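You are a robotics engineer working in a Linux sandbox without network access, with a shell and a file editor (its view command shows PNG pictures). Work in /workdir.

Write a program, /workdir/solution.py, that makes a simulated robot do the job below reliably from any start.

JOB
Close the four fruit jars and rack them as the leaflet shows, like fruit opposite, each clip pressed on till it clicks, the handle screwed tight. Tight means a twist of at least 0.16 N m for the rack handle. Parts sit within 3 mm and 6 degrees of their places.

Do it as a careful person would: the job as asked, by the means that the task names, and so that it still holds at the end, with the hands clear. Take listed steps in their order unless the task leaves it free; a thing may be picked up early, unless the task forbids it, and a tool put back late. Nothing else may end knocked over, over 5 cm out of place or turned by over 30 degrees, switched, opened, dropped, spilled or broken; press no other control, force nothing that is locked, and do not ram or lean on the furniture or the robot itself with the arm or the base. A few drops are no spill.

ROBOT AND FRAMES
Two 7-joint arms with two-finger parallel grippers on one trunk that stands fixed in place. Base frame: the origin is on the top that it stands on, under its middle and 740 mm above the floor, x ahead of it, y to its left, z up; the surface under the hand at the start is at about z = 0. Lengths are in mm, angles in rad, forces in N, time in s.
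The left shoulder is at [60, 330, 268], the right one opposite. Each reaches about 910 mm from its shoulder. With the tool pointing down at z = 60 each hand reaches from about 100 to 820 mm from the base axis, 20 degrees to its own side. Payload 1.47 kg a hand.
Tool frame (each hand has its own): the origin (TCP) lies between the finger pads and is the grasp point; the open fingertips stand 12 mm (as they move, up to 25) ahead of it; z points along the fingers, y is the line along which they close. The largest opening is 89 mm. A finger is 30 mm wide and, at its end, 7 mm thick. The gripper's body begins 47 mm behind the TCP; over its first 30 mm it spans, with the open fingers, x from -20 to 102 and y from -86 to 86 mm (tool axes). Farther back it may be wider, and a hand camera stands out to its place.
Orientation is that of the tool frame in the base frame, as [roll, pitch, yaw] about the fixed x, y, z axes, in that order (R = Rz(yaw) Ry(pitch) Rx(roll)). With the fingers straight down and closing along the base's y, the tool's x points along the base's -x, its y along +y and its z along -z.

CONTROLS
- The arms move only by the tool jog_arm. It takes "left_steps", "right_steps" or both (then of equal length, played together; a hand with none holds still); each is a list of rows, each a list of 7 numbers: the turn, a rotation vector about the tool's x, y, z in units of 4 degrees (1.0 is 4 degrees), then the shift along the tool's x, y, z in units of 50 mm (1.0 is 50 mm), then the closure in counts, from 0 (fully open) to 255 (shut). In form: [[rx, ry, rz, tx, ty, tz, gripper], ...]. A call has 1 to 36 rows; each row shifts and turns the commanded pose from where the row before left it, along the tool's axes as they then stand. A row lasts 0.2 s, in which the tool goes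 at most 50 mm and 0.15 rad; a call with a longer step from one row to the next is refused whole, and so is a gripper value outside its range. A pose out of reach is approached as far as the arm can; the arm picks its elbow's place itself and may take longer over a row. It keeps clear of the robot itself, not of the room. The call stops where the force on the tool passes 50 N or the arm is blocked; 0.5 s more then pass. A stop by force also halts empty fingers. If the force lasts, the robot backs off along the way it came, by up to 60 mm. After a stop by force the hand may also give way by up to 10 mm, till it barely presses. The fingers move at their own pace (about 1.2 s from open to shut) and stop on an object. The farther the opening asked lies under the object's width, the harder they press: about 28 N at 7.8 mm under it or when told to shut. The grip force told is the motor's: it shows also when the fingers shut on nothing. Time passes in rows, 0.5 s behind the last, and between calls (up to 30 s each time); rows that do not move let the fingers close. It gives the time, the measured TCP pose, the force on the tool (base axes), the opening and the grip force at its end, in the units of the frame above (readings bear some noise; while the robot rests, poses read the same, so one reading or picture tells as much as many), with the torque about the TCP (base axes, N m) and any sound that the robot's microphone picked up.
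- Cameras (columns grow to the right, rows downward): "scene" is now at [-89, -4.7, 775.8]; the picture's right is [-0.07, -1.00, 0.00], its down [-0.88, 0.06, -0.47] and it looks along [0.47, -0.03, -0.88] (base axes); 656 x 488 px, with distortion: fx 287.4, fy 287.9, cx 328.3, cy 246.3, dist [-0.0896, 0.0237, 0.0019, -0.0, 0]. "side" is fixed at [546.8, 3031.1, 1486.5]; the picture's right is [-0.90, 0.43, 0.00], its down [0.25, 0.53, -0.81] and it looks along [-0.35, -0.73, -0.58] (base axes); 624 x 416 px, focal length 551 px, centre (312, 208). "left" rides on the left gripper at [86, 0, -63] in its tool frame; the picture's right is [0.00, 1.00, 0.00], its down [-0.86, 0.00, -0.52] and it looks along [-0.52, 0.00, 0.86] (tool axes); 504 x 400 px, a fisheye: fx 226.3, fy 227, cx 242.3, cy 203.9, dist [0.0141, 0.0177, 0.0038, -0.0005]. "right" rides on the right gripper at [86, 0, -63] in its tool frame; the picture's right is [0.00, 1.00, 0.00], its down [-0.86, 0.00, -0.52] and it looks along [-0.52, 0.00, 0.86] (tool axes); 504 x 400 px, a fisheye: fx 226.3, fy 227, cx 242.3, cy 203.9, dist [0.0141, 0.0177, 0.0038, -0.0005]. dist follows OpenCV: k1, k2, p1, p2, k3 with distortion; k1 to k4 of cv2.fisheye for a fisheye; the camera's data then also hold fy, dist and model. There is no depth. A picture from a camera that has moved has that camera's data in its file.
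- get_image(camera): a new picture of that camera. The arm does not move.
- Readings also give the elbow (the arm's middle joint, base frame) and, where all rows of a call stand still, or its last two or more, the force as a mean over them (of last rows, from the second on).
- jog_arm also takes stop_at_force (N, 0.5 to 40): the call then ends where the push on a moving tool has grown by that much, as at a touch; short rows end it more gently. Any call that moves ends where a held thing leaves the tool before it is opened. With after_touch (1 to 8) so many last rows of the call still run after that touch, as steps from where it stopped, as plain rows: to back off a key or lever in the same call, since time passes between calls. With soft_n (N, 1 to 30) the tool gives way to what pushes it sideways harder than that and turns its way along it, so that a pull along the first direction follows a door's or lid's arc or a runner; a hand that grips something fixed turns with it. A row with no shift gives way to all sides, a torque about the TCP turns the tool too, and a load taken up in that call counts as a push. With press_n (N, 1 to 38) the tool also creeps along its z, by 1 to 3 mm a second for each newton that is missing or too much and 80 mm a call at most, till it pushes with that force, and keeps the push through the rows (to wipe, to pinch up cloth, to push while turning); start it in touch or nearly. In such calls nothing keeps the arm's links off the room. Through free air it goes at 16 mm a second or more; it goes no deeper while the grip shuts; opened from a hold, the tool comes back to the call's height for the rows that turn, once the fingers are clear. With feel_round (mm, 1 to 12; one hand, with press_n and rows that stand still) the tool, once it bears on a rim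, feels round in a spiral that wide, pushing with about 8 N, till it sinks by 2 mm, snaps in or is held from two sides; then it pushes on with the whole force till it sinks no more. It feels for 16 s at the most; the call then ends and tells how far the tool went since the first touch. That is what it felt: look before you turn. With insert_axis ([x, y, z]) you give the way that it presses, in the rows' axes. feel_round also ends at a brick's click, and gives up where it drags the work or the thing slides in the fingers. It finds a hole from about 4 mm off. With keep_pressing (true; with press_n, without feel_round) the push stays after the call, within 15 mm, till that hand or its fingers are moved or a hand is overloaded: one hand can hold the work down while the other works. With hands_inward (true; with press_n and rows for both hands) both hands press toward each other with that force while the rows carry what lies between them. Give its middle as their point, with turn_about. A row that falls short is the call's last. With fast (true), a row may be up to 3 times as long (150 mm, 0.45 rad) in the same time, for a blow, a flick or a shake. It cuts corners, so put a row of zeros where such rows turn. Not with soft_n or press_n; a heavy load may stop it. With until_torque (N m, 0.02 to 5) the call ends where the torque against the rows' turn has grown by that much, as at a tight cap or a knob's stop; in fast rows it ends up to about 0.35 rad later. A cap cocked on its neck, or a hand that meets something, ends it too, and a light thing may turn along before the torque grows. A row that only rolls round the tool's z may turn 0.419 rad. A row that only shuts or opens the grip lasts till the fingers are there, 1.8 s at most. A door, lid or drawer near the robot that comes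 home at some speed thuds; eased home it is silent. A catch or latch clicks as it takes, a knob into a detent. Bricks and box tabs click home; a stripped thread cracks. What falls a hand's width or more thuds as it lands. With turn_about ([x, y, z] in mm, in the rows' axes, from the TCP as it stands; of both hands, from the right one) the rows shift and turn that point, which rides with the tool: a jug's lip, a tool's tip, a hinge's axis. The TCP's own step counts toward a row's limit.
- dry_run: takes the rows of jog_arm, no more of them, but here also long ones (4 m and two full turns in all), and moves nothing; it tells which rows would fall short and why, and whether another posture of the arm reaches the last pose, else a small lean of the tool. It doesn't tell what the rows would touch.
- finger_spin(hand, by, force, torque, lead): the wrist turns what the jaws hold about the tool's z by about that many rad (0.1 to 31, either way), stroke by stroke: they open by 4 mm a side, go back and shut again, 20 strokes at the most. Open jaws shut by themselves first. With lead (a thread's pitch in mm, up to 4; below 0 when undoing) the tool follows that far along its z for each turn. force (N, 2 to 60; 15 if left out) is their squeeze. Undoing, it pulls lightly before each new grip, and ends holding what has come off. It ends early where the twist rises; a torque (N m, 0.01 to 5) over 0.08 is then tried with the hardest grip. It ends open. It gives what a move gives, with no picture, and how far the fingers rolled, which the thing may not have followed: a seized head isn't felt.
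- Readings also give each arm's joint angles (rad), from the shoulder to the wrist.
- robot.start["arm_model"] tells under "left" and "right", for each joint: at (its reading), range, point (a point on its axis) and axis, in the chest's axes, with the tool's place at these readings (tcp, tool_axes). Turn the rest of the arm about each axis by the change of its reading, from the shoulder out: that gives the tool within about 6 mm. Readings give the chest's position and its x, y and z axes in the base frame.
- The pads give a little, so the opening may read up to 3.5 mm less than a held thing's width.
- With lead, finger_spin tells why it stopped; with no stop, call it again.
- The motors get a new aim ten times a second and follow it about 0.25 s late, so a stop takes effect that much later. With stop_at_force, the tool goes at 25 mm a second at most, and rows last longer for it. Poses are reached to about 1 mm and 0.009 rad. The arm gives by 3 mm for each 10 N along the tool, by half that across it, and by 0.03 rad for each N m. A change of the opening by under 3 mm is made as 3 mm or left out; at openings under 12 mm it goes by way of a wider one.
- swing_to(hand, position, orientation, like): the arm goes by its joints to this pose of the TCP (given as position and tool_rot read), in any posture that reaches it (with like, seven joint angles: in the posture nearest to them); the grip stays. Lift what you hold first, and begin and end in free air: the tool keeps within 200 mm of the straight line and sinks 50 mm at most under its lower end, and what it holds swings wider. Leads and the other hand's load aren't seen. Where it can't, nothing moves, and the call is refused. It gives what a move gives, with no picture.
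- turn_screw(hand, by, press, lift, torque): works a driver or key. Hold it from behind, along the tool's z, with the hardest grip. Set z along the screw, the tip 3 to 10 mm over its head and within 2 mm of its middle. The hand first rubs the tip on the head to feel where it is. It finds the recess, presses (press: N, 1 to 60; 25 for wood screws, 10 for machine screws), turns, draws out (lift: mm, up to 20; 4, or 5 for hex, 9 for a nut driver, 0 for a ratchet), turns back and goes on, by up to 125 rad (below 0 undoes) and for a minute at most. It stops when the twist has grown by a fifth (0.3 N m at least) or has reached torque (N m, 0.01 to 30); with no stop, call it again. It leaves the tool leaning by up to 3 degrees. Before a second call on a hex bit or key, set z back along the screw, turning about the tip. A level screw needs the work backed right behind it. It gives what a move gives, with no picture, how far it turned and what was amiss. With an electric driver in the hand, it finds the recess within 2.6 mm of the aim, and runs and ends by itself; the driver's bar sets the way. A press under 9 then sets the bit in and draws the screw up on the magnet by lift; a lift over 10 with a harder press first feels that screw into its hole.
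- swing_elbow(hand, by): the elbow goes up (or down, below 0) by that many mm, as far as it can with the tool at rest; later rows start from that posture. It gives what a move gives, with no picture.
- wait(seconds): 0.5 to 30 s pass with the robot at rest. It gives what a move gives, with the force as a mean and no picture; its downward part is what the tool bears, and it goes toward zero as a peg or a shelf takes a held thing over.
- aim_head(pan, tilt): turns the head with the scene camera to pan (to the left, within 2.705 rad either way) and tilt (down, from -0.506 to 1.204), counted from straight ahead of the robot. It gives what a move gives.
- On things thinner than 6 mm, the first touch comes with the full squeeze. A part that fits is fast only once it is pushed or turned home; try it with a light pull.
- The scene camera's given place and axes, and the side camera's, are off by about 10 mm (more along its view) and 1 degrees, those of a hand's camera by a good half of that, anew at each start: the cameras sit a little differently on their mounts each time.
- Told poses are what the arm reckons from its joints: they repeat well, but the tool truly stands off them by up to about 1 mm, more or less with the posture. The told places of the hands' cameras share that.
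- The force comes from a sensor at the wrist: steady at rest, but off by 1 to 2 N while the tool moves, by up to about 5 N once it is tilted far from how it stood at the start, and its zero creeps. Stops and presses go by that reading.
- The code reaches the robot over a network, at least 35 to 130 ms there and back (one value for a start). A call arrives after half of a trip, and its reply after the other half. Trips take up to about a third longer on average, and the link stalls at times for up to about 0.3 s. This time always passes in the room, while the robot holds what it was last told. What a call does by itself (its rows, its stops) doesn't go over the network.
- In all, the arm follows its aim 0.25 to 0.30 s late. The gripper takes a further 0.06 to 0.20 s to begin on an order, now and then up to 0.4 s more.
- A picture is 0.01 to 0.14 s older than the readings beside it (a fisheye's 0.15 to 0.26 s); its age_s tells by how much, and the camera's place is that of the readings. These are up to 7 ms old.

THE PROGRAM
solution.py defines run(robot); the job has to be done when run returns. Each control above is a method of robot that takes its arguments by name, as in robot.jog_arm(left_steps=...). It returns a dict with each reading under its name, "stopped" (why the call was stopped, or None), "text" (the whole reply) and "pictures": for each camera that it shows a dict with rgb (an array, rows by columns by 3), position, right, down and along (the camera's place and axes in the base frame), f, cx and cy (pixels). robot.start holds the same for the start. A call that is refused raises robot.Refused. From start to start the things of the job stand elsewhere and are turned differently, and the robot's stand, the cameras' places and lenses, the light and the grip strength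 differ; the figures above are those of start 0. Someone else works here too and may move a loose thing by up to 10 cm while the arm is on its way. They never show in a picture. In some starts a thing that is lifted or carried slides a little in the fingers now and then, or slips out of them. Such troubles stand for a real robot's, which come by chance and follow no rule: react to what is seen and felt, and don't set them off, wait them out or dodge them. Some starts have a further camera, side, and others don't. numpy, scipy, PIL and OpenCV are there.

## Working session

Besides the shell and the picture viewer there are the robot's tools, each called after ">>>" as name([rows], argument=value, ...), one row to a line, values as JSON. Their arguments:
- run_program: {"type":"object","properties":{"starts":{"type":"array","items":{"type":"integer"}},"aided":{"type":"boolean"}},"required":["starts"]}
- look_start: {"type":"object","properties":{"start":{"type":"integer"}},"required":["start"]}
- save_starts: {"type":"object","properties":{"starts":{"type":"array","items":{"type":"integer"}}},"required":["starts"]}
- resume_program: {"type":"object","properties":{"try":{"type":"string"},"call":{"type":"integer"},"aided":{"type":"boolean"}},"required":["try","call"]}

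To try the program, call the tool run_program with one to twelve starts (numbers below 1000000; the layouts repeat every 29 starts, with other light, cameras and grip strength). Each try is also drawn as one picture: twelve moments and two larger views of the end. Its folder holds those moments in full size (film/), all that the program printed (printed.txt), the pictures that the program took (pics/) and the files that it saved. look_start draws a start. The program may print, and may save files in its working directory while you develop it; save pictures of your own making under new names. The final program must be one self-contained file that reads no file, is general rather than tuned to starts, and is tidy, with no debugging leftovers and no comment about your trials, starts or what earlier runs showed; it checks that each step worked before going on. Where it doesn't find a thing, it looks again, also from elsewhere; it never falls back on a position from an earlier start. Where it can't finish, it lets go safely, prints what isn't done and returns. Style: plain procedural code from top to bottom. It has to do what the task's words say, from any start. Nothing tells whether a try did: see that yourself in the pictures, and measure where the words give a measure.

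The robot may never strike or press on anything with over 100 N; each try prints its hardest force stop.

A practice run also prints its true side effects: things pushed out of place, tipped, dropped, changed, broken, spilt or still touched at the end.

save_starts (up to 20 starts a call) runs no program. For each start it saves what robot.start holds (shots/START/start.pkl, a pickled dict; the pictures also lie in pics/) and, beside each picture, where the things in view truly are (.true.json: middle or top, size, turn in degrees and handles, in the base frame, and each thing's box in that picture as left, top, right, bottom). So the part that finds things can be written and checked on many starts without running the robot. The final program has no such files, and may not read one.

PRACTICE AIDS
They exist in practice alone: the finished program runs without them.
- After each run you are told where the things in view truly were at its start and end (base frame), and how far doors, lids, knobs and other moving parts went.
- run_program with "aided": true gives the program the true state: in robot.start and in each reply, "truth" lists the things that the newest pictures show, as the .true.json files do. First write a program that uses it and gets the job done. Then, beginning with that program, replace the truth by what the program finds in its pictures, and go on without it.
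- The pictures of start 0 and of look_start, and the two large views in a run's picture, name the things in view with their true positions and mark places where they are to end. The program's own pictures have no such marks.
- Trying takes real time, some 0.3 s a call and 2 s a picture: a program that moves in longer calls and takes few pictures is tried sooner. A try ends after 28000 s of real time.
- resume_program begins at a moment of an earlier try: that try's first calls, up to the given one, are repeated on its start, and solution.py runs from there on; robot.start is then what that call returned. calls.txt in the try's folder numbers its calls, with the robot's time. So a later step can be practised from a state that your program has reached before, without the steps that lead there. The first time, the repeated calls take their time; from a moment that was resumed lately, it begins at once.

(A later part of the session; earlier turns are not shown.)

View /workdir/v/a.png

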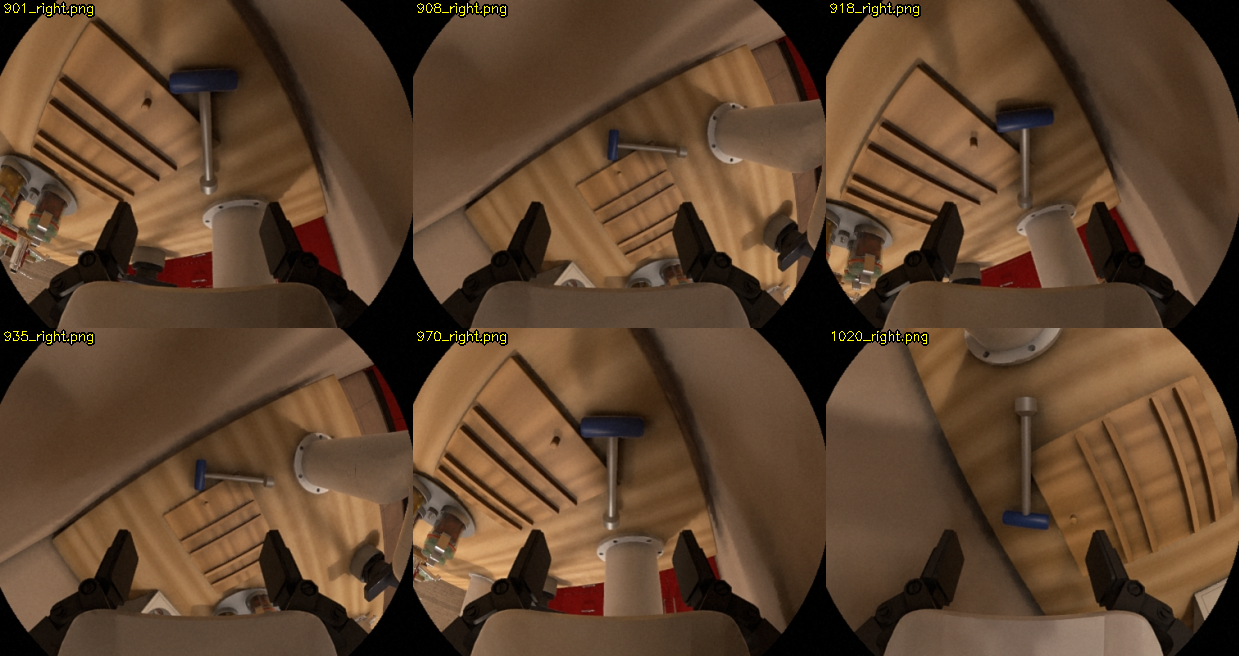

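```bash
cd /workdir && wc -l src/*.py && ls
```

```text
   499 src/p1_motion.py
   171 src/p2_camera.py
   173 src/p3_room.py
   479 src/p4_parts.py
   271 src/p5_survey.py
   560 src/p6_carry.py
   310 src/p7_job.py
  2463 total
c0.npy
cal1.py
cam.py
d1.py
d2.py
d3.py
d4.py
dbg1.py
dev.py
e1.py
e2.py
e3.py
e4.py
e5.py
ev.py
hist.py
inject.txt
kin.py
log.py
m1.py
m2.py
m3.py
m4.py
m5.py
m6.py
mk.sh
mont.py
names.py
p_a.py
pa1.py
pa2.py
pa3.py
pa4.py
pa5.py
pa6.py
pa7.py
pa8.py
pa9.py
pics
resume.txt
runs
shots
sm.sh
sol_044.py
solution.py
src
src_029
src_031
src_032
src_036
src_037
src_038
src_041
src_043
src_044
start0
sub.py
summ.py
t1.py
t10.py
t11.py
t12.py
t13.py
t14.py
t15.py
t16.py
t17.py
t18.py
t19.py
t2.py
t20.py
t21.py
t22.py
t23.py
t24.py
t25.py
t26.py
t27.py
t27a.txt
t27b.txt
t28.py
t29.py
t3.py
t30.py
t31.py
t32.py
t33.py
t34.py
t35.py
t36.py
t37.py
t4.py
t40.py
t41.py
t42.py
t43.py
t43b.py
t44.py
t45.py
t46.py
t47.py
t48.py
t49.py
t5.py
t50.py
t51.py
t52.py
t53.py
t54.py
t55.py
t6.py
t60.py
t61.py
t62.py
t63.py
t64.py
t65.py
t66.py
t67.py
t68.py
t69.py
t7.py
t70.py
t71.py
t72.py
t73.py
t74.py
t75.py
t76.py
t77.py
t78.py
t79.py
t8.py
t9.py
v
x1.py
x10.py
x11.py
x12.py
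x13.py
x14.py
x15.py
x16.py
x17.py
x18.py
x19.py
x2.py
x3.py
x4.py
x5.py
x6.py
x7.py
x8.py
x9.py
xlib.py
xw.py
xw2.py
```

```bash
cd /workdir && cat src/p7_job.py
```

```text
# ---------------------------------------------------------------- the steps of the job

def without_load(view):
    (p, r), balls = view["pose"], state[view["hand"]]["load"]["balls"]
    return without(view, np.c_[p + balls[:, :3] @ r.T, balls[:, 3] + 2])


def bring_to_rack(hand, kind, socket, extra_cost=lambda q: 0):
    """Bring the load over its place in the rack, and return that place as it is seen from there."""
    for _ in range(3):
        before = world["rack"]["at"]
        number = carry_to(hand, rack_places(kind, socket), "the rack", extra_cost)
        view = without_load(take_view(hand))
        if not see_rack([view], 10):
            views = [without_load(view) for view in look_round(hand, before, 380)]
            find_rack(views)
            see_rack(views, 20)
        elif apart(before, world["rack"]["at"]) < 6:
            at, rot, _ = rack_places(kind, socket)[number]
            if kind in ("ring", "lid", "clip"):
                top = world["rack"]["stacks"][socket][-1]
                seen = fit_round([view], top, at_height(at, SEATS[top]), 4.6)
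                at = at + 0.75 * at_height(seen["at"] - at, 0) * (seen["score"] > 0.3)
            return at, rot
    raise Trouble("the rack doesn't stay put")


def add_jar(kind, socket):
    """Put a jar into a socket; if it doesn't show there afterwards, it counts as loose again."""
    def sits(views):
        seen = fit_jar(views, jar, 6) if views else None
        return not views or (seen["score"] > 0.25 and apart(seen["at"], at) < 3.5)

    hand = fetch(kind, socket)
    at, rot = bring_to_rack(hand, kind, socket)
    jar = {"kind": kind, "at": at, **state[hand]["load"]["extras"]}
    seat_load(hand, at, rot, 1.6)
    let_go(hand, 72)
    if not sits([take_view(hand)]) and not sits(look_round(hand, at, 220)):
        miss(kind, at, "doesn't sit right")
    world["rack"]["stacks"][socket].append(kind)


def centre_on_jar(hand, at):
    """Push what lies on a jar to its middle, by shutting the fingers on the flange one way, then across."""
    take_turn(hand)
    grip(hand, 80)
    yaws = range(0, 180, 15)
    for _ in range(2):
        options = [option for yaw in yaws for tilt in (0, -15, 15, -30, 30)
                   for option in pinches(at_height(at, 63), heading(yaw), turn(heading(yaw), tilt) @ -UP, 56.8, 80,
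                                         abs(tilt) / 15)]
        option = hover_at(hand, rank_poses(hand, options), "the jar")
        state["retreat"] = option["p"] + option["back"]
        if settle(hand, option["p"], option["r"]):
            grip(hand, 56)
        let_go(hand, 80)
        yaws = bearing(option["r"][:, 1]) + np.arange(60, 121, 15)


def inspect(socket):
    """Centre what lies on the jar in a socket, and see what that is."""
    at = sockets()[socket]
    hand = hand_near(at)
    centre_on_jar(hand, at)
    views = [take_view(hand)]
    tops = [kind for kind in ("lid", "ring") if lies_on_jar(views, kind, at_height(at, SEATS[kind]))]
    world["rack"]["stacks"][socket][1:] = ["ring", "lid"] if "lid" in tops else tops
    world["doubtful"].discard(socket)


def add_top(kind, socket):
    """Put a ring or a lid onto the jar in a socket."""
    hand = fetch(kind, socket)
    at, rot = bring_to_rack(hand, kind, socket)
    world["doubtful"].add(socket)
    if kind == "lid":
        seat_load(hand, at, rot, 1.6)
    elif touch_down(hand, at, rot, 14) > 5:
        raise Trouble("something is in the ring's way")
    let_go(hand, 17 if kind == "ring" else 72)
    views, at = [take_view(hand)], at_height(at, SEATS[kind])
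    if not lies_on_jar(views, kind, at) or (kind == "ring" and apart(fit_round(views, kind, at, 6)["at"], at) > 2.5):
        raise Trouble(f"the {kind} doesn't sit right")
    world["rack"]["stacks"][socket].append(kind)
    world["doubtful"].discard(socket)


def press_home(hand, rest):
    """Press the clip down; tells whether it clicks or, unheard, has taken hold of the jar."""
    state["heard"] = False
    for _ in range(40):
        push = np.array(reading(hand, "force")) - rest
        stopped = shift(hand, at_height(0.15 * push, -1.5 if push[2] < 38 else -0.7))["stopped"]
        if state["heard"] or stopped or push[2] > 45:
            break
    glide(hand, pose(hand)[0])
    if state["heard"]:
        return True
    holds = shift(hand, 7 * UP, step=2.0)[f"{hand}_force"][2] < rest[2] - 1.4
    if holds:
        feel(hand, -9 * UP, 5)
    return holds


def add_clip(kind, socket):
    """Press a clip onto the lid in a socket, lying the way the leaflet shows."""
    hand = fetch(kind, socket)
    at, rot = bring_to_rack(hand, kind, socket)
    rest = np.array(reading(hand, "force"))
    for across in (0, 2, -2, 4, -4):
        if not any(touch_down(hand, at + rot @ (along, across, 0), rot, 42) < 20 for along in (0, 2.5, -2.5, 5, -5)):
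            world["sought"] = (kind, at)
            raise Trouble("the clip won't go over the lid")
        if press_home(hand, rest):
            world["rack"]["stacks"][socket].append(kind)
            return let_go(hand, 30)
    world["doubtful"].add(socket)
    raise Trouble("the clip doesn't click")


def wrist_room(hand, q):
    """How many degrees the tool can still turn clockwise, seen from above, on the wrist alone."""
    arm = state[hand]["arm"]
    return float(np.degrees(2.75 - q[6] * np.sign(arm["axes"][6] @ arm["tool"][:, 2])))


def spin(hand, degrees, step=8.0, **options):
    """Turn the tool clockwise about the handle's axis; tells whether the turn was stopped."""
    (p, r), pivot = state[hand]["aim"], world["pivot"]
    n = int(np.ceil(abs(degrees) / step))
    rows = [[*(-UP @ r * degrees / n / 4).tolist(), 0, 0, 0, counts(state[hand]["opening"])]] * n
    reply = command("jog_arm", **{f"{hand}_steps": rows}, turn_about=(at_height(pivot - p, 0) @ r).tolist(), **options)
    swung = turn(UP, -degrees)
    state[hand]["aim"] = (at_height(pivot + swung @ (p - pivot), pose(hand)[0][2]), swung @ r)
    if reply["stopped"]:
        state[hand]["aim"] = pose(hand)
    return bool(reply["stopped"])


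def start_handle():
    """Set the handle on the stud in the rack's middle, and turn it until it has taken the thread."""
    hand = fetch("handle", None)
    see_foot(hand)
    at, rot = bring_to_rack(hand, "handle", None, lambda q: abs(wrist_room(hand, q) - 300) / 30)
    hanging = reading(hand, "force")[2]
    seat_load(hand, at, rot, 1.3)
    p, r = state[hand]["aim"]
    world["pivot"] = p + r @ state[hand]["load"]["at"]
    spin(hand, min(280, wrist_room(hand, joints(hand))), press_n=4, until_torque=0.09)
    rest = state[hand]["aim"][0]
    if not any(shift(hand, UP)[f"{hand}_force"][2] < hanging - 3.5 for _ in range(6)):
        raise Trouble("the handle hasn't taken the thread")
    glide(hand, rest)
    state[hand]["load"] = state["retreat"] = None
    world["handle"] = "started"


def screw_down(hand):
    """Turn the handle half a turn at a grip until it is tight."""
    for _ in range(12):
        grip(hand, 86)
        slack, (p, r) = reading(hand, "moment")[2], pose(hand)
        glide(hand, at_height(world["pivot"], p[2]), turn(UP, bearing(-r[:, 0])) @ DOWN)
        if wrist_room(hand, joints(hand)) < 150:
            spin(hand, -180)
        settle(hand, at_height(world["pivot"], p[2]), state[hand]["aim"][1])
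        if abs(grip(hand, 0) - 18.4) > 3.5:
            world["handle"] = "loose"
            let_go(hand, 86)
            miss("handle", world["pivot"], "has come off the stud")
        if spin(hand, min(180, wrist_room(hand, joints(hand))), 5.0, press_n=4, until_torque=0.09):
            for _ in range(14):
                spin(hand, 3, press_n=6)
                if reading(hand, "moment")[2] - slack >= 0.24:
                    return
    raise Trouble("the handle doesn't come tight")


def add_handle():
    if world["handle"] == "loose":
        start_handle()
    hand = state["working"]
    screw_down(hand)
    world["handle"] = "tight"
    p, r = pose(hand)
    world["parts"].append(part_at("handle", at_height(p, 17), turn(UP, bearing(r[:, 0]))))
    let_go(hand, 60)


# ---------------------------------------------------------------- the job

def recover():
    """Get the working hand free and empty, with what it held set down, and look for what is missing."""
    hand = state["working"]
    state[hand]["aim"] = pose(hand)
    if state["retreat"] is not None:
        retreat, state["retreat"] = state["retreat"], None
        glide(hand, retreat, step=12.0)
    load = state[hand]["load"]
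    if load:
        p, r = pose(hand)
        part = part_at(load["kind"], p + r @ load["at"], r @ load["rot"])
        set_down(hand, free_spots(part, part["standing"]))
    if state["missing"]:
        (kind, place), state["missing"] = state["missing"], None
        grip(hand, OPEN)
        below = {k for k, socket in enumerate(sockets()) if apart(socket, place) < 130}
        unseen = not search_near(kind, place)
        if place[2] > CLEAR_HEIGHT or (unseen and kind in ("ring", "lid")):
            world["doubtful"] |= below
        if unseen and kind != "handle" and over_rack({"at": place}):
            world["hidden"] = kind


def persist(step):
    """Do a step, starting it over when something goes wrong; tells whether it got done."""
    for attempt in range(9):
        try:
            if attempt:
                recover()
            step()
            world["margin"] = 1.0
            return True
        except (Trouble, Missing, ArithmeticError, LookupError, ValueError) as trouble:
            print(f"Starting a step over: {trouble}.")
    return False


def begin(robot):
    """Take over the robot's state, and get a first idea of the room from the pictures at the start."""
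    state.update(robot=robot, reading=robot.start, working="right", retreat=None, missing=None, heard=False)
    for hand in HANDS:
        state[hand] = {"arm": load_arm(robot.start, hand), "aim": pose(hand), "rest": joints(hand),
                       "opening": OPEN, "load": None, "mount": np.zeros(6), "refused": [], "parked": False}
    map_room([make_view(hand, robot.start["pictures"][hand]) for hand in HANDS])
    rack = {"kind": "rack", "at": np.array([300.0, -150, 0]), "yaw": 0.0, "stacks": [[], [], [], []]}
    world.update({"rack": rack, "parts": [rack], "handle": "loose", "failed grips": [], "margin": 1.0,
                  "doubtful": set(), "sought": None, "hidden": None,
                  "heights": np.full(bench_grid(*CLUTTER_AREA, CELL).shape[:2], 150.0)})
    clear_clutter([])


def clear_round_rack():
    """Shift the parts that the filled rack would hem in, while there is room to take them."""
    filled = {**world["rack"], "stacks": np.transpose(LAYERS).tolist()}
    near = [part for kind in ("lid", "clip", "handle") for part in parts_of(kind)
            if apart(part["at"], filled["at"]) < 180]
    for part in near:
        goal = free_spots(part, False)
        now = plan_pick(part, goal, False)
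        world["parts"].append(filled)
        later = plan_pick(part, goal, False)
        forget(filled)
        if now and (not later or later[1][0]["cost"] > now[1][0]["cost"] + 3.5):
            shift_part(part)


def advance():
    """Put right what is amiss in the rack, if anything is; else do the leaflet's next step."""
    stacks = world["rack"]["stacks"]
    for part in strays():
        return shift_part(part) or make_room(part)
    if world["sought"]:
        sought, world["sought"] = world["sought"], None
        grip(state["working"], OPEN)
        return search_near(*sought)
    for socket in [socket for socket in world["doubtful"] if 0 < len(stacks[socket]) < len(LAYERS)]:
        return inspect(socket)
    for layer, step in enumerate((add_jar, add_top, add_top, add_clip)):
        for socket, kind in enumerate(LAYERS[layer]):
            if len(stacks[socket]) == layer:
                return step(kind, socket)
    return add_handle()


def assemble():
    """Work through the leaflet's steps, up to one that can't be done."""
    for _ in range(60):
        if world["handle"] == "tight" or not persist(advance):
            return


def stand_down():
    """Put down whatever is still held, open the fingers and take the hand clear."""
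    hand = state["working"]
    state["missing"] = None
    if not persist(recover) and state[hand]["load"]:
        for _ in range(8):
            if feel(hand, -70 * UP, 3):
                break
    if state[hand]["load"] or world["handle"] == "started":
        let_go(hand, 80)
    park(hand)


def run(robot):
    begin(robot)
    if persist(survey):
        persist(clear_round_rack)
        assemble()
    persist(stand_down)
    for layer, kinds in enumerate(LAYERS):
        lacking = sum(len(stack) <= layer for stack in world["rack"]["stacks"])
        if lacking:
            print(f"Not done: {lacking} of the {kinds[0] if layer else 'jar'}s not in place.")
    if world["handle"] != "tight":
        print("Not done: the handle not screwed tight.")
```

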